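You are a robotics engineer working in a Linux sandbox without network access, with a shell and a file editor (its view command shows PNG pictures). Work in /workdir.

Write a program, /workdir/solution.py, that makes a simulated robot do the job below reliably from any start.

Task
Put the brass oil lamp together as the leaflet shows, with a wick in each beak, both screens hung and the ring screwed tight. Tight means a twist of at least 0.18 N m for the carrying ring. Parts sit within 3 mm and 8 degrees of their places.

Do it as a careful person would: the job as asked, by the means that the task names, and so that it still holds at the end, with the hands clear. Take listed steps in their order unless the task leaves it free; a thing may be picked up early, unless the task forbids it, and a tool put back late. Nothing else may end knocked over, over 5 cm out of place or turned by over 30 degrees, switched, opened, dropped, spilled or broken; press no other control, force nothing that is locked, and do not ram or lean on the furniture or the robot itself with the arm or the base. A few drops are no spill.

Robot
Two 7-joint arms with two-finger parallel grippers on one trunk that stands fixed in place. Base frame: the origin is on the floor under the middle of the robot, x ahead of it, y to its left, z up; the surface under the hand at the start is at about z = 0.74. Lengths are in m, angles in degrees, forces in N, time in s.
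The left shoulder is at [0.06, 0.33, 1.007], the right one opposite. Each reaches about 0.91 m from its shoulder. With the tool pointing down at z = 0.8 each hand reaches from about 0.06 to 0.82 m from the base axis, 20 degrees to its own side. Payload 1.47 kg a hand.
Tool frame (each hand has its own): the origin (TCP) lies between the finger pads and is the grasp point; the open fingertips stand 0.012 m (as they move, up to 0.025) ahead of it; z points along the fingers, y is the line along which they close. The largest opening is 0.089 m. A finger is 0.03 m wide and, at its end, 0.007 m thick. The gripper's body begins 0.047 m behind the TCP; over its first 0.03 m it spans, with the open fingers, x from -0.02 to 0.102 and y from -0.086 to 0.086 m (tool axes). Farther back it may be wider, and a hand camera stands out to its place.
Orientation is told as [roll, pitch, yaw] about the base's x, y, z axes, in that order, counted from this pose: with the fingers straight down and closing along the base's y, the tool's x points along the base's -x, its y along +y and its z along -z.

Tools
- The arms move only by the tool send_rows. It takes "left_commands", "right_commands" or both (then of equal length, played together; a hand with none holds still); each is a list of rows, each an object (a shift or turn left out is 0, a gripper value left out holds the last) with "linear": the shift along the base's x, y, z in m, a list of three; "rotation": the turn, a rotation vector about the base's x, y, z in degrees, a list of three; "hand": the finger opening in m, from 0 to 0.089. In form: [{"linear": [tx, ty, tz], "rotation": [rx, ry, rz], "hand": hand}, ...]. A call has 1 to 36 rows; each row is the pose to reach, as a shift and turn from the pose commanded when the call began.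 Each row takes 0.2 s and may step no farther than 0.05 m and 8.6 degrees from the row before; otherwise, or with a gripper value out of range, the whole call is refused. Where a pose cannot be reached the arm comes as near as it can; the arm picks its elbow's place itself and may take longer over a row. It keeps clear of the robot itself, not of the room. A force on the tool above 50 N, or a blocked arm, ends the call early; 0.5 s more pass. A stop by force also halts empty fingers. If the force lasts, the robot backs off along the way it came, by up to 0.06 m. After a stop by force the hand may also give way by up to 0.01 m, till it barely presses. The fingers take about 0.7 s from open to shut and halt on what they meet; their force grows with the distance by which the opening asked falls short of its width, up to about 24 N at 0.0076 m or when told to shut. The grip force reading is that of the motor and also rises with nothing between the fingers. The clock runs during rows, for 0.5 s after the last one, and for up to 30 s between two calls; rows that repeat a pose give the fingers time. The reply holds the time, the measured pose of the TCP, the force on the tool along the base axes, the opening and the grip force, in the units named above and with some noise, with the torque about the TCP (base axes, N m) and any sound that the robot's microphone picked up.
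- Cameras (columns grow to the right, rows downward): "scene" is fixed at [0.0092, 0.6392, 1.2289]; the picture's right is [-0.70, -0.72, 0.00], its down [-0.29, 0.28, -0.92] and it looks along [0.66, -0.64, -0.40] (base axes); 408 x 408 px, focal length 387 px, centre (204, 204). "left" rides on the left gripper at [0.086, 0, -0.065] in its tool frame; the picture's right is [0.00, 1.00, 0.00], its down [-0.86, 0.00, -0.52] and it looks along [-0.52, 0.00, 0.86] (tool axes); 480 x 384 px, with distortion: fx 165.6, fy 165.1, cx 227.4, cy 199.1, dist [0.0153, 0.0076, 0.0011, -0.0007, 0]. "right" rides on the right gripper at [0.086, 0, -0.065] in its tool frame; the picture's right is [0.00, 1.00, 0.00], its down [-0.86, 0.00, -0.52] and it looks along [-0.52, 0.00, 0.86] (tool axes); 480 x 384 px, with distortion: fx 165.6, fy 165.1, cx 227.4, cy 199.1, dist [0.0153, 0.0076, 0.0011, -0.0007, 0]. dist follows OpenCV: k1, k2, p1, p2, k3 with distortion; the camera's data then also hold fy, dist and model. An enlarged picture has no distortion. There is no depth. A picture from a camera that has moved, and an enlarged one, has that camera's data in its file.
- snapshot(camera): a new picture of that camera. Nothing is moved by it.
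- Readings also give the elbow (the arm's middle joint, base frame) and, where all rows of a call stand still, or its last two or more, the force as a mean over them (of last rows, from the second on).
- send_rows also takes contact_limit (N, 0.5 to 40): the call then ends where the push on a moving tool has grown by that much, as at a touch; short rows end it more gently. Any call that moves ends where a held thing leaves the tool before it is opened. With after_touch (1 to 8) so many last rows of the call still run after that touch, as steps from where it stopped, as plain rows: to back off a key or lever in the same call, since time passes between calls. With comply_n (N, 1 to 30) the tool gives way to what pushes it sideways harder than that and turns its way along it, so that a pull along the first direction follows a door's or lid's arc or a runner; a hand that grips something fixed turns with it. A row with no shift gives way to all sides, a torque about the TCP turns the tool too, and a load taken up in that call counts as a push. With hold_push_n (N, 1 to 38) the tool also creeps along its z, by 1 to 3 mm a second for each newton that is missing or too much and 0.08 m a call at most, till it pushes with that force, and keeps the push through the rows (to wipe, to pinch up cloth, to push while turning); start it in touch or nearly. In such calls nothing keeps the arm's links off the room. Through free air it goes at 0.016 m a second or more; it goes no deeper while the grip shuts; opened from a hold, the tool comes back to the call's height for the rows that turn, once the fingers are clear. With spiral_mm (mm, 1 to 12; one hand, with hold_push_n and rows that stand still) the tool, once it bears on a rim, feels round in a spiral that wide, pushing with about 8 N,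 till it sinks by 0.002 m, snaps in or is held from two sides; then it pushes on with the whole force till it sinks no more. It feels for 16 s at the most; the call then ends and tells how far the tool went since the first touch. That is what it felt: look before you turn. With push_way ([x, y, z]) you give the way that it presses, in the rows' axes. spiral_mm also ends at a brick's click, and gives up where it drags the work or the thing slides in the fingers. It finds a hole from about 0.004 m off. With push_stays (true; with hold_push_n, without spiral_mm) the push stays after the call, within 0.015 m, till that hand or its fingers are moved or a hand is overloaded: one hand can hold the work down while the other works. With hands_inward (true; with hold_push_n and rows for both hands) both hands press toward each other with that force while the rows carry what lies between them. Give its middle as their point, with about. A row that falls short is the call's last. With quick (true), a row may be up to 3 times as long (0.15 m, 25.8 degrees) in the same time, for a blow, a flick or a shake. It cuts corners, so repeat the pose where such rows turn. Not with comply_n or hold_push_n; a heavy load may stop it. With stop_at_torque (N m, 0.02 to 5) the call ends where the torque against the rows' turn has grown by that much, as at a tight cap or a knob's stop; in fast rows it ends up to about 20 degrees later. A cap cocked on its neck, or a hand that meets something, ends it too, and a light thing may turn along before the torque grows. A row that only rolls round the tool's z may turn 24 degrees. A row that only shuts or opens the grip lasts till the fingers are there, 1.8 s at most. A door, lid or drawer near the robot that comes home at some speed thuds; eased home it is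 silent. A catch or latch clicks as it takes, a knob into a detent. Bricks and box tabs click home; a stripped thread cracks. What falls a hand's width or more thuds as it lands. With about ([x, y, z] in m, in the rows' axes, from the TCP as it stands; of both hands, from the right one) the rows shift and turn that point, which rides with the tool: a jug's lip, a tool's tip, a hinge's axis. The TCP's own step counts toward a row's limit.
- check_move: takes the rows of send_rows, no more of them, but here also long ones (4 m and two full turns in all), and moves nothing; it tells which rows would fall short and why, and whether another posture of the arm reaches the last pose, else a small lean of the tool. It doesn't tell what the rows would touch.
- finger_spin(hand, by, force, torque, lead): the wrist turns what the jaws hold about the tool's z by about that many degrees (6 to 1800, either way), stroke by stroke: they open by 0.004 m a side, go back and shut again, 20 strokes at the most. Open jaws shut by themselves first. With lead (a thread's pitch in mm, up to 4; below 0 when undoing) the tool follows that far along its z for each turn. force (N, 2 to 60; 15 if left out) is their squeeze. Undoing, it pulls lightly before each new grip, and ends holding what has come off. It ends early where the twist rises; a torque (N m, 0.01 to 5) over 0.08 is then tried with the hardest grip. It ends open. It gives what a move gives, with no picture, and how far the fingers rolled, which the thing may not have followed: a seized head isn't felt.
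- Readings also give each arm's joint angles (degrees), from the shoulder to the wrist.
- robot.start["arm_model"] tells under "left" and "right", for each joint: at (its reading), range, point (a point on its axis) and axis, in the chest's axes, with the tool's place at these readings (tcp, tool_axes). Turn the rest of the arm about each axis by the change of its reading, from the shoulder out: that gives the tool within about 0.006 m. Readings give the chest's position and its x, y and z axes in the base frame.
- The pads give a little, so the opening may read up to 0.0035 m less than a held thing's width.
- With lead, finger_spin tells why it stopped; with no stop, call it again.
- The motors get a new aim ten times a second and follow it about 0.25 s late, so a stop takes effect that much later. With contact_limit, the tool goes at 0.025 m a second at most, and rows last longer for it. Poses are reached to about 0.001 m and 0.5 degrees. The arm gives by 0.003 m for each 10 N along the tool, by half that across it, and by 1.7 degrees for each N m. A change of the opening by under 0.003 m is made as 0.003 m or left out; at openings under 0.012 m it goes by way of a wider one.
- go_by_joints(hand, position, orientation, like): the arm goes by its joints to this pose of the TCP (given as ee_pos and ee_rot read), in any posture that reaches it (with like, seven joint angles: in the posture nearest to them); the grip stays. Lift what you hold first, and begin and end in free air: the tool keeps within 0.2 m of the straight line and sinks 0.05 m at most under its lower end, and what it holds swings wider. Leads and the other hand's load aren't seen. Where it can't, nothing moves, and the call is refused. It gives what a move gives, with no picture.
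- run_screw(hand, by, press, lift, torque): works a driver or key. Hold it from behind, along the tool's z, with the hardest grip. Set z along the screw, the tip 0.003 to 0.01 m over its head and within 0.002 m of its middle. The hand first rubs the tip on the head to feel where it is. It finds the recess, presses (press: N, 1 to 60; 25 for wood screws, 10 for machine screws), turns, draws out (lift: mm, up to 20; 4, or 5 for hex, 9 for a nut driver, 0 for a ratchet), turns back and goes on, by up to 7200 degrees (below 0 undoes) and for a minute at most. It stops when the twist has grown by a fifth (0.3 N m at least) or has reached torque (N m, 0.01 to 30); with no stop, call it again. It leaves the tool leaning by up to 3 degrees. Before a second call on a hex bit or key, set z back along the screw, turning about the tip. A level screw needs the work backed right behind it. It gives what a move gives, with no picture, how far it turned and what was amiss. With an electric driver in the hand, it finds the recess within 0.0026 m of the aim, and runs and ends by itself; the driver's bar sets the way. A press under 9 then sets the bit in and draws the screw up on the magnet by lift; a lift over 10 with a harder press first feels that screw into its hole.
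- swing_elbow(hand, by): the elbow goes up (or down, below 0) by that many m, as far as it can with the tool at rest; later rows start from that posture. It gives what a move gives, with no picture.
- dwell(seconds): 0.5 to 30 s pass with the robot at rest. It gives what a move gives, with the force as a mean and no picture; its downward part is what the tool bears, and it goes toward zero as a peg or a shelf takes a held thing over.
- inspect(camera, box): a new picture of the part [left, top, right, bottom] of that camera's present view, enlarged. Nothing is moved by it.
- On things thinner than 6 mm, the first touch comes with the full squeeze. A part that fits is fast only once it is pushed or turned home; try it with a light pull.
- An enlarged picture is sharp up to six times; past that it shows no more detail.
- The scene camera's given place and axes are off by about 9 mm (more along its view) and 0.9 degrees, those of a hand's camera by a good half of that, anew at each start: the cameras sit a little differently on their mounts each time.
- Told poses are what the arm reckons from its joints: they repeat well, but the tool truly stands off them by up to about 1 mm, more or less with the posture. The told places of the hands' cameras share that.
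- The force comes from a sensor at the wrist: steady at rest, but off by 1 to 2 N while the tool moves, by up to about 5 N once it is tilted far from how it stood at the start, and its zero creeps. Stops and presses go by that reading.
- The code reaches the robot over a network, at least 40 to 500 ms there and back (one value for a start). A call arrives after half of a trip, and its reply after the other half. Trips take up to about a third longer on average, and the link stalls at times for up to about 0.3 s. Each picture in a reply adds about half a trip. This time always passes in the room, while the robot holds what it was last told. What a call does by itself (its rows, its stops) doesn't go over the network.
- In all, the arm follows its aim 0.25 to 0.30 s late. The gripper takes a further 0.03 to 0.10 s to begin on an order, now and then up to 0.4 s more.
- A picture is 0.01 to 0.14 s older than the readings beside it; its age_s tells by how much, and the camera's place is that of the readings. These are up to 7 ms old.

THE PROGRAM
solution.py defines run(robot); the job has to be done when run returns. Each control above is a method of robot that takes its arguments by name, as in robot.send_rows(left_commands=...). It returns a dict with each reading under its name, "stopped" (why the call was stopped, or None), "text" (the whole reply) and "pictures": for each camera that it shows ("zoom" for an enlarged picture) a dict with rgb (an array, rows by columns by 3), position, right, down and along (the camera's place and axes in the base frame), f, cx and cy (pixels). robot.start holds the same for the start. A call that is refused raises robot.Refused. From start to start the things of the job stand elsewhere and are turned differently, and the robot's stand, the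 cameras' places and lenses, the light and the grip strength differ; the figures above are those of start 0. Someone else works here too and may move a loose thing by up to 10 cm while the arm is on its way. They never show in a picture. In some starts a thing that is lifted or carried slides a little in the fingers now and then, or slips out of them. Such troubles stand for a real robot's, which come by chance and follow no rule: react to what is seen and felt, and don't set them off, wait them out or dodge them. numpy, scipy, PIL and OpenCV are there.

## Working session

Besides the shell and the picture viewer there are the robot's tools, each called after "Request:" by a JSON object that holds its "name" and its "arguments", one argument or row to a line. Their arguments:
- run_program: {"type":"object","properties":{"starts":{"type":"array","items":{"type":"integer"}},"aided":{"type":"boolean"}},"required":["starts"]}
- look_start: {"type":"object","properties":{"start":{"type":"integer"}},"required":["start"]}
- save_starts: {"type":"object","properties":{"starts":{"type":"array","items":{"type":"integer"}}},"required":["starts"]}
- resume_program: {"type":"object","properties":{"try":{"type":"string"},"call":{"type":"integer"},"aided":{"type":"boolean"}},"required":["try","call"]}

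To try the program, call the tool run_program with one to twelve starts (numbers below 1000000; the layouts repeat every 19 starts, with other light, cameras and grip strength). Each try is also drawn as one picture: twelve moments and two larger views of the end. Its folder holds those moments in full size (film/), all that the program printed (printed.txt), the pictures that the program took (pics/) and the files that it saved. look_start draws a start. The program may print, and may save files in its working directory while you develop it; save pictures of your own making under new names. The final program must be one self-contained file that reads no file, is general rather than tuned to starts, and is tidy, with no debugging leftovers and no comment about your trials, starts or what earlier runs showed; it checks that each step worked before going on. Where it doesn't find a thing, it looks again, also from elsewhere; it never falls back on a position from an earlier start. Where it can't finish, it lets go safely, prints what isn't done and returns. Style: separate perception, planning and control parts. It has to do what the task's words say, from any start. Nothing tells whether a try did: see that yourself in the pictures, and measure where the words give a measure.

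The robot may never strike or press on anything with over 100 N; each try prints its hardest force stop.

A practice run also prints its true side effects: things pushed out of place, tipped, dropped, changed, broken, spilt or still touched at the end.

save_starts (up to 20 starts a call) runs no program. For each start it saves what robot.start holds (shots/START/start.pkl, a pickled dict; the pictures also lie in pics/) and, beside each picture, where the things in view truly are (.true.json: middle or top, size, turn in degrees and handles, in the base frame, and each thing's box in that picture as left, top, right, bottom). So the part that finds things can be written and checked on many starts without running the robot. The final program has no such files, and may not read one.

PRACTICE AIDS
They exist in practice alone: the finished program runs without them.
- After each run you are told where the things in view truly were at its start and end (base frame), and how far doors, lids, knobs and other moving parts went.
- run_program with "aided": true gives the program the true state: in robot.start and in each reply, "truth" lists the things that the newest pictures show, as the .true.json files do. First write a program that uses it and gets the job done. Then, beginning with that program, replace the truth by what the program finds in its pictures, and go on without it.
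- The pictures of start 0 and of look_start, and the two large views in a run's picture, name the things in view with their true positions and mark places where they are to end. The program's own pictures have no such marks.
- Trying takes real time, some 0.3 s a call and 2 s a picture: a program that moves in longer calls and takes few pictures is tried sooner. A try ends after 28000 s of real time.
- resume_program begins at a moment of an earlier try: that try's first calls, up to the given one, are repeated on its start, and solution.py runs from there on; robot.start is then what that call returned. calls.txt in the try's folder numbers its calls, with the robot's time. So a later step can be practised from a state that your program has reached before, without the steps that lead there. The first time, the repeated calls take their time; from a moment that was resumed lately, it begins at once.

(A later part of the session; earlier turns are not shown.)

```bash
cd /workdir && cat src/c_vision.py src/c_vision_find.py
```

```text
# ======================================================================================
# Perception: pictures, outlines and pose fitting
# ======================================================================================

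FREE = np.array([1, 1, 1, 3, 3, 3.0])
UPRIGHT = np.array([1, 1, 0.05 * MM, 0.03 * DEG, 0.03 * DEG, 3])
MOUNT_PLAY = np.array([6 * MM, 6 * MM, 10 * MM] + [0.8 * DEG] * 3)


@dataclass(eq=False)
class Thing:
    """A shape at a pose. `give` says how far a fit may take it: three shifts and three turns, along `axes`."""
    shape: Shape
    frame: np.ndarray
    give: np.ndarray = field(default_factory=FREE.copy)
    axes: np.ndarray = field(default_factory=lambda: np.eye(3))
    support: float = 0.0
    seen: int = 0

    @property
    def middle(self):
        return carry(self.frame, self.shape.middle)

    @property
    def cloud(self):
        return np.c_[carry(self.frame, self.shape.cloud[:, :3]), self.shape.cloud[:, 3]]


class Camera:
    """A hand's camera: where the robot says it rides, what fits add to that, and the table's colour in it."""

    def __init__(self, picture, tool):
        self.told = inverse(tool) @ picture_pose(picture)
        self.lens = picture["f"], picture["cx"], picture["cy"]
        self.size = picture["rgb"].shape[1::-1]
        self.correction = np.eye(4)
        self.table_colour = np.ones(3)

    @property
    def mount(self):
        return self.told @ self.correction


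def picture_pose(picture):
    axes = np.array([picture["right"], picture["down"], picture["along"]], float).T
    return pose(picture["position"], Rotation.from_matrix(axes).as_matrix())


def ramp(values, low, high):
    return np.clip((values - low) / (high - low), 0, 1)


class View:
    """Enlarged pictures from one place of a hand's camera, joined. `blinds` are the hands, as boxes."""

    def __init__(self, pictures, camera, blinds):
        self.camera, self.blinds = camera, blinds
        self.told, self.f = picture_pose(pictures[0]), pictures[0]["f"]
        centres = np.array([(picture["cx"], picture["cy"]) for picture in pictures]) - 0.5
        self.centre = centres.max(axis=0)
        self.size = (self.centre - centres.min(axis=0) + pictures[0]["rgb"].shape[1::-1]).astype(int)
        self.rgb = np.zeros((*self.size[::-1], 3), np.uint8)
        for picture, centre in zip(pictures, centres):
            shift = np.c_[np.eye(2), self.centre - centre]
            cv2.warpAffine(picture["rgb"], shift, self.size.tolist(), self.rgb, borderMode=cv2.BORDER_TRANSPARENT)

    @property
    def frame(self):
        return self.told @ self.camera.correction

    def project(self, points):
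        """Pixels and depths of points."""
        local = carry(inverse(self.frame), points)
        return self.f * local[..., :2] / np.maximum(local[..., 2:], 1e-3) + self.centre, local[..., 2]

    def meet(self, pixels, heights):
        """Where the rays through pixels reach these heights."""
        frame = self.frame
        rays = np.c_[(np.atleast_2d(pixels) - self.centre) / self.f, np.ones(len(np.atleast_2d(pixels)))] @ frame[:3, :3].T
        return frame[:3, 3] + rays * ((heights - frame[2, 3]) / np.minimum(rays[:, 2], -1e-3))[:, None]

    def holds(self, pixels, margin=0):
        return np.all((pixels >= margin) & (pixels <= self.size - 1 - margin), axis=-1)

    @cached_property
    def colours(self):
        """For each material: how much each pixel looks like it (0 to 1), and a channel that steps at its edges."""
        rgb = cv2.GaussianBlur(self.rgb.astype(np.float32), (0, 0), 0.7)
        red, green, blue = cv2.split(rgb / self.camera.table_colour.astype(np.float32))
        yellow, ruddy = (green - blue) / (green + 0.12), (red - green) / (green + 0.12)
        glint = np.maximum(ramp(rgb[..., 0], 240, 252) * ramp(rgb[..., 1], 228, 248), ramp(green, 1.38, 1.52))
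        wood = ramp(ruddy - 0.55 * yellow, 0.05, 0.13) * ramp(yellow, -0.08, -0.02)
        brass = np.maximum(ramp(yellow, 0.14, 0.34) * (1 - wood), glint)
        paper = ramp(-yellow, 0.03, 0.09) * ramp(yellow, -0.3, -0.22) * ramp(green, 0.3, 0.45)
        board = ramp(-abs(yellow - 0.02), -0.11, -0.06) * ramp(-abs(ruddy), -0.08, -0.04) * ramp(green, 0.3, 0.45)
        return {BRASS: (brass, np.maximum(green - blue + 0.35 * (green - red), 0.45 * glint)), WOOD: (wood, wood),
                PAPER: (paper, paper), BOARD: (board, board)}

    @cached_property
    def detail(self):
        """How sharply the colour changes at each pixel."""
        logs = np.log(cv2.GaussianBlur(self.rgb.astype(np.float32), (0, 0), 0.8) + 20)
        return np.minimum(cv2.morphologyEx(logs, cv2.MORPH_GRADIENT, np.ones((3, 3))).mean(axis=2), 0.25)

    def hulls(self, shape, frame):
        """The pixels of a shape's vertices, and for each piece in view the vertices on its outline."""
        pixels, depths = self.project(carry(frame, shape.vertices))
        low, high = np.minimum.reduceat(pixels, shape.ends[:-1]), np.maximum.reduceat(pixels, shape.ends[:-1])
        shown = np.all((high > 0) & (low < self.size), axis=1) & (np.minimum.reduceat(depths, shape.ends[:-1]) > 0.02)
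        flat = pixels.astype(np.float32)
        return pixels, {i: shape.ends[i] + cv2.convexHull(flat[shape.ends[i]:shape.ends[i + 1]], returnPoints=False)[:, 0]
                        for i in np.flatnonzero(shown)}

    def may_show(self, thing):
        pixel, depth = self.project(thing.middle)
        reach = thing.shape.radius
        return depth > -reach and (depth < 2 * reach or self.holds(pixel, -2 * self.f * reach / depth))

    def cover(self, things):
        """The mask of the pixels that the things cover."""
        mask = np.zeros(self.size[::-1], np.uint8)
        for thing in things:
            if self.may_show(thing):
                paint(mask, *self.hulls(thing.shape, thing.frame))
        return mask

    def hidden(self, points, things=()):
        """Which points a hand or one of the wooden things hides."""
        poses, halves = merged([self.blinds] + [(thing.frame @ thing.shape.boxes[0], thing.shape.boxes[1] - MM) for thing in things])
        eye = self.frame[:3, 3]
        origins = np.einsum("bi,bij->bj", eye - poses[:, :3, 3], poses[:, :3, :3])
        rates = 1 / (np.einsum("ni,bij->nbj", points - eye, poses[:, :3, :3]) + 1e-12)
        near, far = (-halves - origins) * rates, (halves - origins) * rates
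        enter, leave = np.minimum(near, far).max(axis=2), np.maximum(near, far).min(axis=2)
        return np.any((enter < leave) & (enter < 1) & (enter > 0), axis=1)


def paint(mask, pixels, hulls):
    for hull in hulls.values():
        cv2.fillConvexPoly(mask, np.round(np.clip(pixels[hull], -2e4, 2e4) * 8).astype(np.int32), 1, shift=3)


def lookup(image, pixels, interpolation=cv2.INTER_LINEAR):
    pixels = np.asarray(pixels, np.float32)
    grid = pixels.reshape(len(pixels), -1, 2)
    found = cv2.remap(image, grid, None, interpolation, borderMode=cv2.BORDER_REPLICATE)
    return found.reshape(pixels.shape[:-1] + image.shape[2:])


@dataclass
class Edges:
    """Points of an outline: where they are, their pixels and outward directions, and what the picture says."""
    points: np.ndarray
    pixels: np.ndarray
    normals: np.ndarray
    between: np.ndarray
    offsets: np.ndarray = None
    weights: np.ndarray = None


def trace(thing, view, clutter, wooden, spacing=4.0):
    """The points of a thing's outline that should show against another colour, or None."""
    if not view.may_show(thing):
        return None
    pixels, hulls = view.hulls(thing.shape, thing.frame)
    own = [hull for i, hull in hulls.items() if i < len(thing.shape.pieces)]
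    if not own:
        return None
    a, b = np.concatenate(own), np.concatenate([np.roll(hull, -1) for hull in own])
    lengths = norm(pixels[b] - pixels[a])
    run = np.cumsum(lengths)
    stations = np.arange(spacing / 2, run[-1], spacing)
    k = np.searchsorted(run, stations)
    a, b, share = a[k], b[k], (1 - (run[k] - stations) / lengths[k])[:, None]
    vertices = carry(thing.frame, thing.shape.vertices)
    points = vertices[a] * (1 - share) + vertices[b] * share
    spots, normals = view.project(points)[0], unit(pixels[b] - pixels[a])[:, ::-1] * (1, -1)
    keep = np.flatnonzero(view.holds(spots, 5))
    if len(keep) == 0:
        return None
    mask = clutter.copy()
    paint(mask, pixels, hulls)
    probes = spots[keep, None] + normals[keep, None] * np.array([2.0, 4.0])[:, None]
    keep = keep[~lookup(mask, probes, cv2.INTER_NEAREST).any(axis=1)]
    if len(keep):
        keep = keep[~view.hidden(points[keep], wooden)]
    if len(keep) < 4:
        return None
    return Edges(points[keep], spots[keep], normals[keep], np.c_[a, b, share][keep])


def seek(edges, view, colour, reach):
    """Finds, along each outline point's normal, where the colour ends. `reach` is in pixels."""
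    likeness, channel = view.colours[colour]
    steps = np.arange(-np.ceil(reach) - 3, np.ceil(reach) + 4)
    across = edges.normals[:, ::-1] * (1, -1)
    line = edges.pixels[:, None] + edges.normals[:, None] * steps[:, None]
    likeness = sum(lookup(likeness, line + side * across[:, None]) for side in (-0.7, 0.7)) / 2
    channel = sum(lookup(channel, line + side * across[:, None]) for side in (-0.7, 0.7)) / 2
    contrast = (likeness[:, 1:-5] + likeness[:, 2:-4] - likeness[:, 4:-2] - likeness[:, 5:-1]) / 2
    best = np.argmax(contrast * (1 - 0.5 * (steps[3:-3] / (reach + 1)) ** 2), axis=1)
    rows = np.arange(len(best))
    window = best[:, None] + np.arange(6)
    slopes = np.maximum(-np.diff(channel, axis=1), 0)[rows[:, None], window] ** 2 + 1e-9
    edges.offsets = (slopes * (steps[window] + 0.5)).sum(axis=1) / slopes.sum(axis=1)
    edges.weights = ramp(contrast[rows, best], 0.15, 0.5)
    return edges


def leverage(edges, view):
    """Pixels along the normal that each outline point moves for each metre along x, y and z."""
    frame = view.frame
    local = carry(inverse(frame), edges.points)
    rates = np.c_[edges.normals, -np.sum(edges.normals * local[:, :2], axis=1) / local[:, 2]]
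    return (view.f * rates / local[:, 2:]) @ frame[:3, :3].T


def surroundings(thing, view, scene):
    """The mask of what is not to be mistaken for the thing in a view, and the wooden things that may hide it."""
    others = [other for other in scene if other is not thing and other.shape.colour != PAPER]
    near = [other for other in others if other.shape.colour == BRASS or thing.shape.colour != BRASS]
    return cv2.dilate(view.cover(near), np.ones((3, 3))), [other for other in others if other.shape.colour == WOOD]


def fit(things, views, scene, reaches=(6, 4, 2, 1.5, 1), cameras=()):
    """Moves the things (and the given cameras) until their outlines meet the edges in the views.

    `reaches` are the search widths in mm, one for each round. Afterwards each thing's `support` is
    the share of its outline that lies on an edge, and `seen` the number of points that count.
    """
    size = 6 * (len(things) + len(cameras))
    pairs = [(i, view, surroundings(thing, view, scene)) for i, thing in enumerate(things)
             for view in views if view.may_show(thing)]
    anchors = [thing.frame for thing in things]
    springs = [np.kron(np.eye(2), thing.axes) / thing.give for thing in things] + [np.diag(1 / MOUNT_PLAY)] * len(cameras)
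    stiffness = block_diag(*[spring @ spring.T for spring in springs])
    damping = np.diag(np.tile([1 / (5 * MM)] * 3 + [1 / (6 * DEG)] * 3, size // 6) ** 2)
    for reach in (*reaches, None):
        blocks, hits = [], np.zeros((len(things), 2))
        for i, view, around_it in pairs:
            edges = trace(things[i], view, *around_it)
            if edges is None:
                continue
            per_mm = view.f * MM / np.median(view.project(edges.points)[1])
            width = max((reach or 1) * per_mm, 2.5)
            seek(edges, view, things[i].shape.colour, width)
            hits[i] += np.sum(edges.weights * (abs(edges.offsets) < max(1.5, 0.7 * per_mm))), len(edges.weights)
            rates = leverage(edges, view)
            columns, rows = list(range(6 * i, 6 * i + 6)), [rates, np.cross(edges.points - things[i].middle, rates)]
            if view.camera in cameras:
                first = 6 * (len(things) + cameras.index(view.camera))
                turn, eye = view.frame[:3, :3], view.frame[:3, 3]
                columns += range(first, first + 6)
                rows += [-rates @ turn, -np.cross(edges.points - eye, rates) @ turn]
            blocks.append((columns, np.hstack(rows), edges, width, max(0.8, 0.25 * per_mm)))
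        if reach is None:
            break
        pulls = [np.r_[carry(a, t.shape.middle) - t.middle, turn_between(t.frame, a)] for t, a in zip(things, anchors)]
        pulls += [-np.r_[c.correction[:3, 3], turn_between(np.eye(4), c.correction)] for c in cameras]
        step = np.zeros(size)
        for narrowing in (0.7, 0.45, 0.3):
            normal, right = stiffness + damping, stiffness @ np.concatenate(pulls)
            for columns, rows, edges, width, noise in blocks:
                misses = (edges.offsets - rows @ step[columns]) / max(narrowing * width, noise)
                weighted = rows * (edges.weights / (1 + misses ** 2) ** 2 / (2 * noise) ** 2)[:, None]
                normal[np.ix_(columns, columns)] += weighted.T @ rows
                right[columns] += weighted.T @ edges.offsets
            step = np.linalg.solve(normal, right)
        step = step.reshape(-1, 6)
        for thing, move in zip(things, step):
            thing.frame = twist(move, thing.middle) @ thing.frame
        for camera, move in zip(cameras, step[len(things):]):
            camera.correction = camera.correction @ twist(move)
    for thing, (good, count) in zip(things, hits):
        thing.support, thing.seen = good / max(count, 1), int(count)



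# ======================================================================================
# Perception: finding the table and the things on it
# ======================================================================================

TABLE_TOP = 0.74


@dataclass
class Table:
    """The table's edges. Walls stand at its back and at its right."""
    front: float
    back: float
    right: float
    left: float
    top: float = TABLE_TOP

    def holds(self, points, margin=0.0):
        x, y = points[..., 0], points[..., 1]
        return (x > self.front + margin) & (x < self.back - margin) & (y > self.right + margin) & (y < self.left - margin)


def level_grid(xs, ys, height=TABLE_TOP):
    return np.stack(np.broadcast_arrays(xs[:, None], ys, height), axis=-1)


def sample(view, image, points):
    """An image's values where points show, and which points are in the view."""
    pixels, depths = view.project(points.reshape(-1, 3))
    pixels = pixels.reshape(-1, points.shape[-2], 2)
    shown = view.holds(pixels) & (depths.reshape(pixels.shape[:2]) > 0)
    return lookup(image, pixels).reshape(points.shape[:-1] + image.shape[2:]), shown.reshape(points.shape[:-1])


def vote(views, colour, points):
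    """How much points look like a material, as the mean over the views that show them."""
    samples = [sample(view, view.colours[colour][0], points) for view in views]
    return sum(values * shown for values, shown in samples) / np.maximum(sum(shown for _, shown in samples), 1)


def learn_table_colour(view):
    """Takes the commonest colour on the table under the camera as that camera's white."""
    eye = view.frame[:3, 3]
    colours, shown = sample(view, view.rgb, level_grid(np.linspace(0.42, 0.62, 40), eye[1] + np.linspace(-0.22, 0.22, 80)))
    colours = colours[shown] + 1.0
    view.camera.table_colour = np.median(colours / colours[:, 1:2], axis=0) * np.median(colours[:, 1])


def find_table(views):
    """The table's edges, where its colour ends in the wide views."""
    xs, ys = np.arange(0.05, 1.3, 0.004), np.arange(-1.0, 0.9, 0.004)
    samples = [sample(view, view.colours[BOARD][0], level_grid(xs, ys)) for view in views]
    board = cv2.morphologyEx(np.max([values * shown for values, shown in samples], axis=0), cv2.MORPH_CLOSE, np.ones((7, 7)))

    def ends(places, profile, inside):
        off = places[profile < 0.5]
        return off[off < inside].max(initial=places[0]), off[off > inside].min(initial=places[-1])

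    front, back = ends(xs, np.percentile(board[:, (ys > -0.15) & (ys < 0.4)], 70, axis=1), 0.55)
    right, left = ends(ys, np.percentile(board[(xs > front + 0.02) & (xs < front + 0.42)], 80, axis=0), 0.0)
    return Table(front, back, right, left)


def find_leaflet(views, table):
    """The leaflet: paper along a leaning face, with bare table before it and beside it."""
    along = np.linspace(-0.2, 0.2, 15)
    face = np.array([(0.5 * z, y, z) for y in along for z in (0.006, 0.015, 0.05)]
                    + [(0.5 * z, y, z) for y in (-0.205, 0.205) for z in np.linspace(0.01, 0.12, 8)])
    bare = np.array([(x, y, 0) for y in along for x in (-0.005, -0.014)]
                    + [(x, y, 0) for y in (-0.22, 0.22) for x in np.linspace(-0.01, 0.03, 6)])
    best = np.array([table.back - 0.28, table.right + 0.4, 0])
    for spans, count in (((0.14, 0.24, 0.4), 15), ((0.025, 0.05, 0.07), 9), ((0.007, 0.013, 0.018), 7)):
        trials = best + np.array(list(itertools.product(np.linspace(-1, 1, count), repeat=3))) * spans
        turns = Rotation.from_rotvec(np.outer(trials[:, 2], Z)).as_matrix()
        places = np.c_[trials[:, :2], np.full(len(trials), table.top)]
        scores = sum(vote(views, colour, points @ np.swapaxes(turns, 1, 2) + places[:, None]).mean(axis=1)
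                     for colour, points in ((PAPER, face), (BOARD, bare)))
        best = trials[np.argmax(scores)]
    return Thing(LEAFLET, pose((*best[:2], table.top)) @ spin(Z, best[2]))


@dataclass
class Patch:
    """A patch of one colour that no known thing explains, in a window of a view."""
    view: View
    corner: np.ndarray
    mask: np.ndarray
    visible: np.ndarray
    centre: np.ndarray
    place: np.ndarray
    area: float


def behind_leaflet(place, scene):
    local = [carry(inverse(thing.frame), place) for thing in scene if thing.shape is LEAFLET]
    return any(x > 0 and abs(y) < 0.215 for x, y, _ in local)


def find_patches(view, colour, scene, table):
    """The unexplained patches of a colour on the table; their areas are in square metres."""
    known = [thing for thing in scene if thing.shape.colour != WOOD or colour == WOOD]
    margin = 2 * int(1.5 + view.f * MM / (view.frame[2, 3] - table.top)) + 1
    visible = cv2.dilate(view.cover(known), np.ones((margin, margin))) == 0
    steps = np.meshgrid(np.arange(0, view.size[0], 4), np.arange(0, view.size[1], 4))
    over = table.holds(view.meet(np.dstack(steps).reshape(-1, 2), table.top), 0.01 if colour == WOOD else -0.03)
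    visible &= over.reshape(steps[0].shape).repeat(4, 0).repeat(4, 1)[:view.size[1], :view.size[0]]
    mask = ((view.colours[colour][0] > 0.5) & visible).astype(np.uint8)
    _, labels, stats, centres = cv2.connectedComponentsWithStats(cv2.morphologyEx(mask, cv2.MORPH_OPEN, np.ones((2, 2))))
    patches = []
    for label, ((left, top, width, height, count), centre) in enumerate(zip(stats, centres)):
        place = view.meet(centre, table.top + 0.012)[0]
        area = count * (view.project(place)[1] / view.f) ** 2
        if label and count > 25 and area > 70 * MM * MM and not behind_leaflet(place, scene):
            pad = max(width, height) // 2 + 6
            corner = np.maximum((left - pad, top - pad), 0)
            window = np.s_[corner[1]:top + height + pad, corner[0]:left + width + pad]
            patches.append(Patch(view, corner, labels[window] == label, visible[window], centre, place, area))
    return patches


@cache
def resting_poses(shape, fallen):
    """The poses in which a shape may lie on a level top, with its middle over the origin."""
    rests = shape.rests
    if fallen and shape is not PLATE:
        turns = np.arange(0, 360 / shape.order, 45) if shape.order else [0]
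        rests = [(tilt, turn) for tilt in range(20, 181, 20) for turn in turns]
    frames = []
    for tilt, turn in rests:
        span = 360 if tilt % 180 else 360 / shape.order if shape.order else 1
        for yaw in np.arange(0, span, 15 if tilt else 7.5):
            frame = spin(Z, yaw * DEG) @ spin(Y, tilt * DEG) @ spin(Z, turn * DEG)
            frames.append(pose(-np.r_[carry(frame, shape.middle)[:2], carry(frame, shape.vertices)[:, 2].min()]) @ frame)
    return frames


def match_patch(patch, shape, frames, table):
    """Puts the shape behind the patch in each of the poses: (overlap, pose) for those that are near it."""
    view, matches, area = patch.view, [], patch.mask.sum()
    for frame in frames:
        height = table.top + carry(frame, shape.core.mean(axis=0) * (1, 1, 0.6))[2]
        aim = view.meet(patch.centre, height)[0]
        frame = pose((*aim[:2], table.top)) @ frame
        for last in (False, True):
            mask = np.zeros(patch.mask.shape, np.uint8)
            pixels, hulls = view.hulls(shape, frame)
            paint(mask, pixels - patch.corner, {i: hull for i, hull in hulls.items() if i < len(shape.pieces)})
            moments = cv2.moments(mask & patch.visible, True)
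            if not 0.55 < moments["m00"] / area < 2.0:
                break
            if last:
                shared = np.count_nonzero(mask & patch.mask)
                matches.append((shared / (moments["m00"] + area - shared), frame))
            else:
                centre = np.array([moments["m10"], moments["m01"]]) / moments["m00"] + patch.corner
                frame = pose(aim - view.meet(centre, height)[0]) @ frame
    return [match for match in matches if match[0] > 0.45]


def fill(views, shape, frames):
    """How much of a shape's inside has its colour in the views, for each pose."""
    points = shape.core @ np.swapaxes(frames[:, :3, :3], 1, 2) + frames[:, None, :3, 3]
    return vote(views, shape.colour, points).mean(axis=1)


def guesses(shape, views, scene, table, fallen=False):
    """Poses of a shape that would explain patches in the views, the likeliest first, and their scores."""
    frames, matches, overlaps = resting_poses(shape, fallen), [], []
    outlines = [ConvexHull(carry(frame, shape.vertices)[:, axes]).volume
                for frame in frames[::len(frames) // 8 + 1] for axes in ((0, 1), (1, 2))]
    for view in views:
        for patch in find_patches(view, shape.colour, scene, table):
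            if not 0.3 * min(outlines) < patch.area < 2.2 * max(outlines):
                continue
            for overlap, frame in match_patch(patch, shape, frames, table):
                ray = view.frame[:3, 3] - frame[:3, 3]
                lifts = (0, 0.01) if frame[2, 2] < 0.99 else (0,)
                matches += [pose(ray * lift / ray[2]) @ frame for lift in lifts]
                overlaps += [overlap] * len(lifts)
    if not matches:
        return np.empty((0, 4, 4)), np.empty(0)
    matches = np.array(matches)
    scores = np.array(overlaps) * fill(views, shape, matches) ** 2
    order = np.argsort(-scores)
    return matches[order], scores[order]


def lying(shape, frame):
    """A thing on the table; an upright one is kept upright and on it."""
    return Thing(shape, frame, UPRIGHT if frame[2, 2] > 0.9999 else np.array([0.01] * 3 + [0.4] * 3))


def merit(thing, views):
    return thing.support * fill(views, thing.shape, thing.frame[None])[0] * min(thing.seen / 30, 1)


def find_shape(shape, count, views, scene, table, fallen=False):
    """Up to `count` things of a shape that the scene doesn't hold yet, the best matches first."""
    outline = PLATE if shape is SCREEN else shape
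    frames, matches = guesses(outline, views, scene, table, fallen)[0], []
    for _ in range(count + 5):
        if len(frames) == 0 or sum(score > 0.65 for score, _ in matches) >= count:
            break
        middles = frames[:, :3, :3] @ outline.middle + frames[:, :3, 3]
        near = norm((middles - middles[0])[:, :2]) < 0.012
        rivals, trials = frames[near], []
        while len(rivals) and len(trials) < 4:
            trials.append(lying(outline, rivals[0]))
            rivals = rivals[norm(turn_between(rivals[0], rivals)) > 30 * DEG]
        shown = [view for view in views if view.may_show(trials[0])]
        for trial in trials:
            fit([trial], shown, scene + [match for _, match in matches if norm(match.middle - trial.middle) > outline.radius],
                (7, 5, 4, 3, 2, 1.5, 1))
        best = max(trials, key=lambda trial: merit(trial, shown))
        if merit(best, shown) > 0.4:
            matches.append((merit(best, shown), best))
            near |= norm((middles - best.middle)[:, :2]) < 0.6 * outline.radius
        frames = frames[~near]
    found = []
    for _, best in sorted(matches, key=lambda match: -match[0]):
        if len(found) < count and not any(overlap(best, other) for other in scene + found):
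            found.append(hooked(best, [view for view in views if view.may_show(best)], scene + found) if shape is SCREEN else best)
    return found


def overlap(thing, other):
    """Whether two things would share much of their room."""
    if norm(thing.middle - other.middle) > thing.shape.radius + other.shape.radius or other.shape.colour != thing.shape.colour:
        return False
    return np.mean(cKDTree(other.cloud[:, :3]).query(thing.cloud[:, :3])[0] < 3 * MM) > 0.4


def rosette_match(view, frame):
    """How well the face of a screen in this pose shows the engraved rosette (a correlation, up to 1)."""
    y, z = np.meshgrid(*[np.arange(-18, 18.1, 0.5)] * 2)
    radius = np.hypot(y, z)
    petals = norm(np.dstack([y, z])[:, :, None] - circle(9.2, 8))
    engraved = (radius < 3) | (abs(radius - 15.5) < 0.5) | (abs(petals - 2.9) < 0.4).any(axis=2)
    colours, shown = sample(view, view.rgb, carry(frame, MM * np.dstack([0 * y, y, z - 2.5])))
    if shown.mean() < 0.95:
        return 0.0
    fine = [cv2.GaussianBlur(image, (0, 0), 1.2) - cv2.GaussianBlur(image, (0, 0), 7)
            for image in (np.log(colours.sum(axis=2) + 30.0).astype(np.float32), -engraved.astype(np.float32))]
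    return cv2.matchTemplate(fine[0], fine[1][2:-2, 2:-2], cv2.TM_CCOEFF_NORMED).max()


def hook_match(view, frame):
    """How much detail a view shows along the edges of the hook of a screen in this pose."""
    edges = np.vstack([np.linspace(a, b, 6)[1:] for piece in SCREEN.pieces[1:] for a, b in itertools.combinations(piece, 2)
                       if np.count_nonzero(a - b) == 1 and min(a[0], b[0]) < -3 * MM])
    values, shown = sample(view, view.detail, carry(frame, edges))
    return np.mean((values - np.median(sample(view, view.detail, carry(frame, PLATE.core))[0])) * shown)


def hooked(plate, views, scene):
    """The screen with this plate, turned so that its rosette and its hook lie where the views show them."""
    trials = [lying(SCREEN, plate.frame @ twist(np.r_[0, 0, 0, np.pi * axis], PLATE.middle)) for axis in (0 * X, X, Y, Z)]
    scores = []
    for trial in trials:
        fit([trial], views, scene, (2, 1.5, 1))
        facing = [unit(view.frame[:3, 3] - trial.middle) @ trial.frame[:3, 0] for view in views]
        rosette = max([rosette_match(view, trial.frame) for view, f in zip(views, facing) if f > 0.3], default=0)
        hook = sorted(hook_match(view, trial.frame) for view, f in zip(views, facing) if f < -0.2)[-3:]
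        sunk = carry(trial.frame, SCREEN.vertices)[:, 2].min() < TABLE_TOP - 4 * MM
        scores.append(trial.support + 2 * ramp(rosette, 0.4, 0.9) + 3 * sum(hook) / max(len(hook), 1) - sunk)
    return trials[np.argmax(scores)]


def calibrate(views, scene, table):
    """Finds how the cameras truly sit on the hands, from the large things that several views show."""
    things = []
    for shape in (FOOT, DISH, FONT, STAND, REST, COVER, ARM):
        frames, scores = guesses(shape, views, scene + things, table)
        if len(frames) and scores[0] > 0.25:
            things.append(lying(shape, frames[0]))
    cameras = list(dict.fromkeys(view.camera for view in views))
    fit(things, views, scene + things, (20, 16, 12, 9, 6, 4, 3, 2, 1.5), cameras)


def find_things(wanted, views, scene, table):
    """As many of the wanted shapes as the views show, beside the things of the scene."""
    found = []
    for fallen in (False, False, True):
        for shape in STOCK:
            count = wanted.count(shape) - sum(thing.shape is shape for thing in found)
            if count and not (fallen and (shape.colour == WOOD or shape in (FOOT, SCREEN))):
                found += find_shape(shape, count, views, scene + found, table, fallen)
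    return found
```

```bash
cd /workdir && cat src/d_kinematics.py
```

```text
# ======================================================================================
# Planning: the arms' kinematics and the robot's shape
# ======================================================================================

AMPLE = 0.03  # gaps are counted up to this width


class Chain:
    """Kinematics of one arm. Joint angles come in stacks, one posture a row."""

    def __init__(self, model, chest):
        self.zero = np.radians(model["at"])
        self.low, self.high = np.radians(model["range"]).T
        self.points = carry(chest, model["point"])
        self.axes = unit(np.array(model["axis"], float) @ chest[:3, :3].T)
        tool_axes = Rotation.from_matrix(np.array(model["tool_axes"]).T).as_matrix()
        self.tool = chest @ pose(model["tcp"], tool_axes)
        self.skews = np.cross(np.eye(3), self.axes[:, None])
        self.shoulder = self.points[0]
        self.sense = np.sign(self.axes[0, 2])

    def forward(self, q):
        """The tool's poses, and the points and directions of the joints' axes."""
        change = (np.atleast_2d(q) - self.zero)[..., None, None]
        turns = np.eye(3) + np.sin(change) * self.skews + (1 - np.cos(change)) * (self.skews @ self.skews)
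        count = len(turns)
        points, axes = np.empty((2, count, 7, 3))
        turn, place, previous = np.tile(np.eye(3), (count, 1, 1)), self.points[0], self.points[0]
        for i in range(7):
            place = place + turn @ (self.points[i] - previous)
            points[:, i], axes[:, i], previous = place, turn @ self.axes[i], self.points[i]
            turn = turn @ turns[:, i]
        tools = np.tile(np.eye(4), (count, 1, 1))
        tools[:, :3, :3] = turn @ self.tool[:3, :3]
        tools[:, :3, 3] = place + turn @ (self.tool[:3, 3] - previous)
        return tools, points, axes

    def track(self, q, goals, rounds=3):
        """Least joint motion towards the goals, as the robot follows rows. Also tells which arrived."""
        q = np.array(np.atleast_2d(q), float)
        for done in range(rounds + 1):
            tools, points, axes = self.forward(q)
            error = np.hstack([goals[:, :3, 3] - tools[:, :3, 3], 0.3 * turn_between(tools, goals)])
            if done == rounds or norm(error).max() < 0.1 * MM:
                break
            rates = np.concatenate([np.cross(axes, tools[:, None, :3, 3] - points), 0.3 * axes], axis=2)
            gram = np.swapaxes(rates, 1, 2) @ rates + 2e-5 * np.eye(6)
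            step = (rates @ np.linalg.solve(gram, error[..., None]))[..., 0]
            q += step * np.minimum(1, 0.45 / np.maximum(abs(step).max(axis=1, keepdims=True), 1e-9))
        return q, norm(error) < 0.5 * MM

    def postures(self, goals):
        """Elbow-up postures that reach the goals, with the index of the goal that each reaches."""
        goals = np.asarray(goals)
        swivels = np.radians([(0, 10), (40, 30), (-40, 30), (40, -30), (-40, -30), (75, 45), (-75, 45)])
        index = np.repeat(np.arange(len(goals)), len(swivels))
        goals, (swivel, lean) = goals[index], np.tile(swivels, (len(goals), 1)).T
        wrist = goals[:, :3, 3] - 0.25 * goals[:, :3, 2] - self.shoulder
        q = np.tile(np.radians([0, 0, 0, 100, 0, 70, 0]), (len(goals), 1))
        q[:, 0] = self.sense * np.arctan2(wrist[:, 1], wrist[:, 0]) + swivel
        q[:, 1], q[:, 2] = lean, -swivel
        for _ in range(2):
            tools, _, axes = self.forward(q)
            q[:, 6] += np.sum(turn_between(tools, goals) * axes[:, 6], axis=1)
        q, arrived = self.track(q, goals, rounds=16)
        q[:, 6] = wrap(q[:, 6])
        keep = arrived & (self.slack(q) > 0)
        return q[keep], index[keep]

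    def slack(self, q):
        """How far postures are from the joints' ends, a stretched elbow and a straight or folded wrist."""
        low = np.maximum(self.low + 5 * DEG, np.radians([-180, -100, -180, 36, -135, 6, -180]))
        high = np.minimum(self.high - 5 * DEG, np.radians([180, 100, 180, 169, 135, 168, 180]))
        return np.minimum(q - low, high - q).min(axis=-1)

    def spheres(self, q):
        """Spheres (x, y, z, radius) that cover the arm from its shoulder to its flange."""
        tools, points, axes = self.forward(q)
        shoulder, upper, elbow, wrist, hub = (points[:, i] for i in (0, 2, 3, 4, 6))
        forearm = wrist - 0.17 * axes[:, 4] * np.sign(np.sum(axes[:, 4] * (wrist - elbow), axis=1))[:, None]
        flange = tools[:, :3, 3] - 0.17 * tools[:, :3, 2]
        spheres = []
        for a, b, radii in ((shoulder, upper, (0.105, 0.095, 0.07, 0.07)), (elbow, forearm, (0.092, 0.088, 0.07)),
                            (forearm, wrist, (0.055, 0.055, 0.06, 0.068)), (wrist, hub, (0.068, 0.052, 0.052)),
                            (hub, flange, (0.052, 0.047, 0.047))):
            for i, radius in enumerate(radii):
                spheres.append(np.c_[a + (b - a) * i / (len(radii) - 1), np.full(len(a), radius)])
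        return tools, np.stack(spheres, axis=1)

    def column(self):
        return np.array([[*(self.shoulder - drop * Z), 0.07] for drop in (0.08, 0.14, 0.2, 0.26)])


def fingertip(opening):
    """How far the fingertips stand ahead of the tool's origin."""
    return np.sqrt(0.055 ** 2 - (opening / 2 - 0.009) ** 2) - 0.0302


def hand_boxes(opening):
    """The gripper as boxes in the tool's frame: their poses and half sizes. The pads come first."""
    half, tip = opening / 2 / MM, fingertip(opening) / MM
    finger = [(16, half, half + 7, tip - 41, tip), (9, half + 7, half + 14, tip - 45, tip - 6),
              (14, half + 2, half + 24, tip - 62, tip - 41), (8, half + 18, half + 47, tip - 98, tip - 54),
              (14, 13 + max(half - 11, 0) / 2, half + 14, -50, tip - 50)]
    spans = [((-x, x), sorted((side * y0, side * y1)), (z0, z1)) for x, y0, y1, z0, z1 in finger for side in (1, -1)]
    spans += [((-23, 23), (-51, 51), (-62, -47)), ((-28, 28), (-51, 51), (-90, -62)),
              ((-36, 36), (-50, 50), (-150, -90)), ((-56, -28), (-17, 17), (-116, -79))]
    spans = np.array(spans) * MM
    poses = [pose(middle) for middle in spans.mean(axis=2)]
    poses += [pose((0.088, 0, -0.079)) @ spin(Y, -31 * DEG), pose((0.056, 0, -0.103)) @ spin(Y, -33 * DEG)]
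    halves = np.vstack([np.diff(spans)[..., 0] / 2, (0.015, 0.015, 0.015), (0.028, 0.007, 0.005)])
    return np.array(poses), halves


HAND_SPHERES = np.array([(0, 0, -0.115, 0.065), (0, 0.04, -0.06, 0.05), (0, -0.04, -0.06, 0.05), (0, 0.035, -0.005, 0.035),
                         (0, -0.035, -0.005, 0.035), (0.088, 0, -0.079, 0.028), (0.055, 0, -0.1, 0.025)])


def hand_spheres(tools):
    centres = np.einsum("nij,kj->nki", tools[:, :3, :3], HAND_SPHERES[:, :3]) + tools[:, None, :3, 3]
    return np.concatenate([centres, np.tile(HAND_SPHERES[:, 3:], (len(tools), 1, 1))], axis=2)


@cache
def hand_shape(opening_mm):
    return Shape("hand", None, box_corners(hand_boxes(opening_mm * MM)).reshape(-1, 8, 3), grain=4 * MM)


def box_corners(boxes):
    poses, halves = boxes
    return ((CORNERS * halves[:, None]) @ np.swapaxes(poses[:, :3, :3], 1, 2) + poses[:, None, :3, 3]).reshape(-1, 3)


def box_gap(tools, boxes, cloud):
    """The gap between boxes that ride on the tool and a cloud of small spheres, for each tool pose."""
    poses, halves = boxes
    corners = box_corners(boxes)
    low, high = np.float32([corners.min(axis=0) - AMPLE, corners.max(axis=0) + AMPLE])[..., None]
    turns = np.float32(np.concatenate(poses[:, :3, :3], axis=1).T)
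    shifts, halves = np.float32([np.einsum("bi,bij->bj", poses[:, :3, 3], poses[:, :3, :3]), halves])[..., None]
    middles, span = tools[:, :3, 3], norm(corners).max() + AMPLE
    gaps = np.full(len(tools), AMPLE)
    if len(tools) == 0 or len(cloud) == 0:
        return gaps
    cloud = cloud[np.all((cloud[:, :3] > middles.min(axis=0) - span) & (cloud[:, :3] < middles.max(axis=0) + span), axis=1)]
    points = cloud[:, :3].T.astype(np.float32)
    for i, tool in enumerate(tools.astype(np.float32)):
        local = tool[:3, :3].T @ (points - tool[:3, 3:])
        inside = np.flatnonzero(np.all((local > low) & (local < high), axis=0))
        if len(inside):
            beyond = np.maximum(abs((turns @ local[:, inside]).reshape(len(poses), 3, -1) - shifts) - halves, 0)
            gaps[i] = min(AMPLE, (np.sqrt((beyond ** 2).sum(axis=1).min(axis=0)) - cloud[inside, 3]).min())
    return gaps


class Space:
    """The room as one arm meets it: the table, the walls, the other arm's links and two clouds of things.

    `work` is what the hand is meant to come close to; gaps to it count threefold.
    """

    def __init__(self, chain, table, other_arm, things, work):
        self.chain, self.table, self.other_arm, self.things, self.work = chain, table, other_arm, things, work
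        self.tree = cKDTree(np.vstack([things, work])[::11, :3])

    def wall_gap(self, points):
        return np.minimum(points[..., 1] - self.table.right, self.table.back - points[..., 0]) - 0.012

    def floor_gap(self, tools, boxes):
        """How high the boxes stay over the table, for each tool pose."""
        return (tools[:, 2, :3] @ box_corners(boxes).T).min(axis=1) + tools[:, 2, 3] - self.table.top

    def hand_gap(self, tools, boxes):
        """The gap between the boxes and the things and walls, for each tool pose."""
        walls = self.wall_gap(box_corners(boxes) @ np.swapaxes(tools[:, :3, :3], 1, 2) + tools[:, None, :3, 3])
        return np.min([walls.min(axis=1), box_gap(tools, boxes, self.things), 3 * box_gap(tools, boxes, self.work)], axis=0)

    def arm_gap(self, q):
        """The gap between the arm's links and everything else, the robot included, for each posture."""
        tools, links = self.chain.spheres(q)
        hand = hand_spheres(tools)
        own = np.concatenate([links[:, :4], np.tile(self.chain.column(), (len(links), 1, 1))], axis=1)
        room = np.minimum(self.wall_gap(links), links[..., 2] - self.table.top) - links[..., 3]
        things = self.tree.query(links[:, 2:, :3], eps=0.03, distance_upper_bound=0.14)[0] - links[:, 2:, 3] - 0.008
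        gaps = [room.min(axis=1), things.min(axis=1),
                sphere_gap(hand, self.other_arm) - 0.01, sphere_gap(links, self.other_arm) - 0.01,
                sphere_gap(np.concatenate([hand, links[:, 10:]], axis=1), own) + 0.02,
                sphere_gap(hand[:, 5:], links[:, 5:10]) + 0.01]
        return np.minimum(np.min(gaps, axis=0), AMPLE)


def sphere_gap(a, b):
    """The least gap between two sets of spheres, for each set of the stack a."""
    return (norm(a[:, :, None, :3] - b[..., None, :, :3]) - a[..., 3:] - b[..., None, :, 3]).min(axis=(1, 2))


def joint_way(a, b, stride=2.5 * DEG):
    """Postures along the straight way in joint space; the outer joints move the hand less."""
    count = int(np.max(abs(b - a) * (1, 1, 0.8, 0.8, 0.5, 0.5, 0.3)) / stride) + 2
    return np.linspace(a, b, count)


def effort(a, b):
    return norm((b - a) * (1, 1, 0.8, 0.8, 0.5, 0.5, 0.35))


def plan_travel(space, start, goal, boxes):
    """Postures that lead from start to goal by straight joint moves through free space, or None."""
    chain = space.chain
    ends = np.array([start, goal])
    tools = chain.forward(ends)[0]

    def clearance(frames):
        return np.minimum(space.hand_gap(frames, boxes), space.floor_gap(frames, boxes))

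    hand_ends, arm_ends = clearance(tools), space.arm_gap(ends)

    def free(a, b):
        way = joint_way(a, b)
        way_tools = chain.forward(way)[0]
        apart = norm(way_tools[:, None, :3, 3] - tools[:, :3, 3])
        need = np.minimum((hand_ends - 0.002 + 0.25 * apart).min(axis=1), 0.025)
        return (np.all(space.arm_gap(way) > min(arm_ends.min() - 0.004, 0.005))
                and np.all(clearance(way_tools) > need))

    if free(start, goal):
        return [goal]
    seeds = np.array([start, goal, (2 * start + goal) / 3, (start + 2 * goal) / 3])
    seed_tools = chain.forward(seeds)[0]
    nodes, random = [start, goal], np.random.default_rng(0)
    for height in (0.12, 0.2, 0.28, 0.36):
        for pull in (0, 0.12):
            lifted = seed_tools.copy()
            lifted[:, 2, 3] = np.maximum(lifted[:, 2, 3], space.table.top + height)
            lifted[:, :3, 3] -= pull * unit((lifted[:, :3, 3] - chain.shoulder) * (1, 1, 0))
            nodes.extend(chain.track(seeds, lifted, rounds=8)[0])
    upright = np.radians([0, -10, 0, 100, 0, 85, 0]) + seeds * (1, 0, 1, 0, 0, 0, 1)
    nodes.extend(upright)
    nodes.extend(upright[random.integers(4, size=40)] + random.normal(size=(40, 7)) * 0.35)
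    nodes = np.array(nodes)
    usable = (chain.slack(nodes) > -3 * DEG) & (space.arm_gap(nodes) > 0.005)
    usable &= clearance(chain.forward(nodes)[0]) > 0.02
    nodes = np.vstack([ends, nodes[2:][usable[2:]]])
    costs, proven = effort(nodes[:, None], nodes) + 0.25, set()
    for _ in range(150):
        route = cheapest_route(costs)
        if route is None:
            return None
        for leg in zip(route, route[1:]):
            if leg not in proven and not free(*nodes[list(leg)]):
                costs[leg] = costs[leg[::-1]] = np.inf
                break
            proven.add(leg)
        else:
            return list(nodes[route[1:]])
    return None


def cheapest_route(costs):
    """The cheapest sequence of nodes from node 0 to node 1, or None."""
    before = shortest_path(costs, indices=0, return_predecessors=True)[1]
    route = [1]
    while route[0] > 0:
        route.insert(0, int(before[route[0]]))
    return route if route[0] == 0 else None
```

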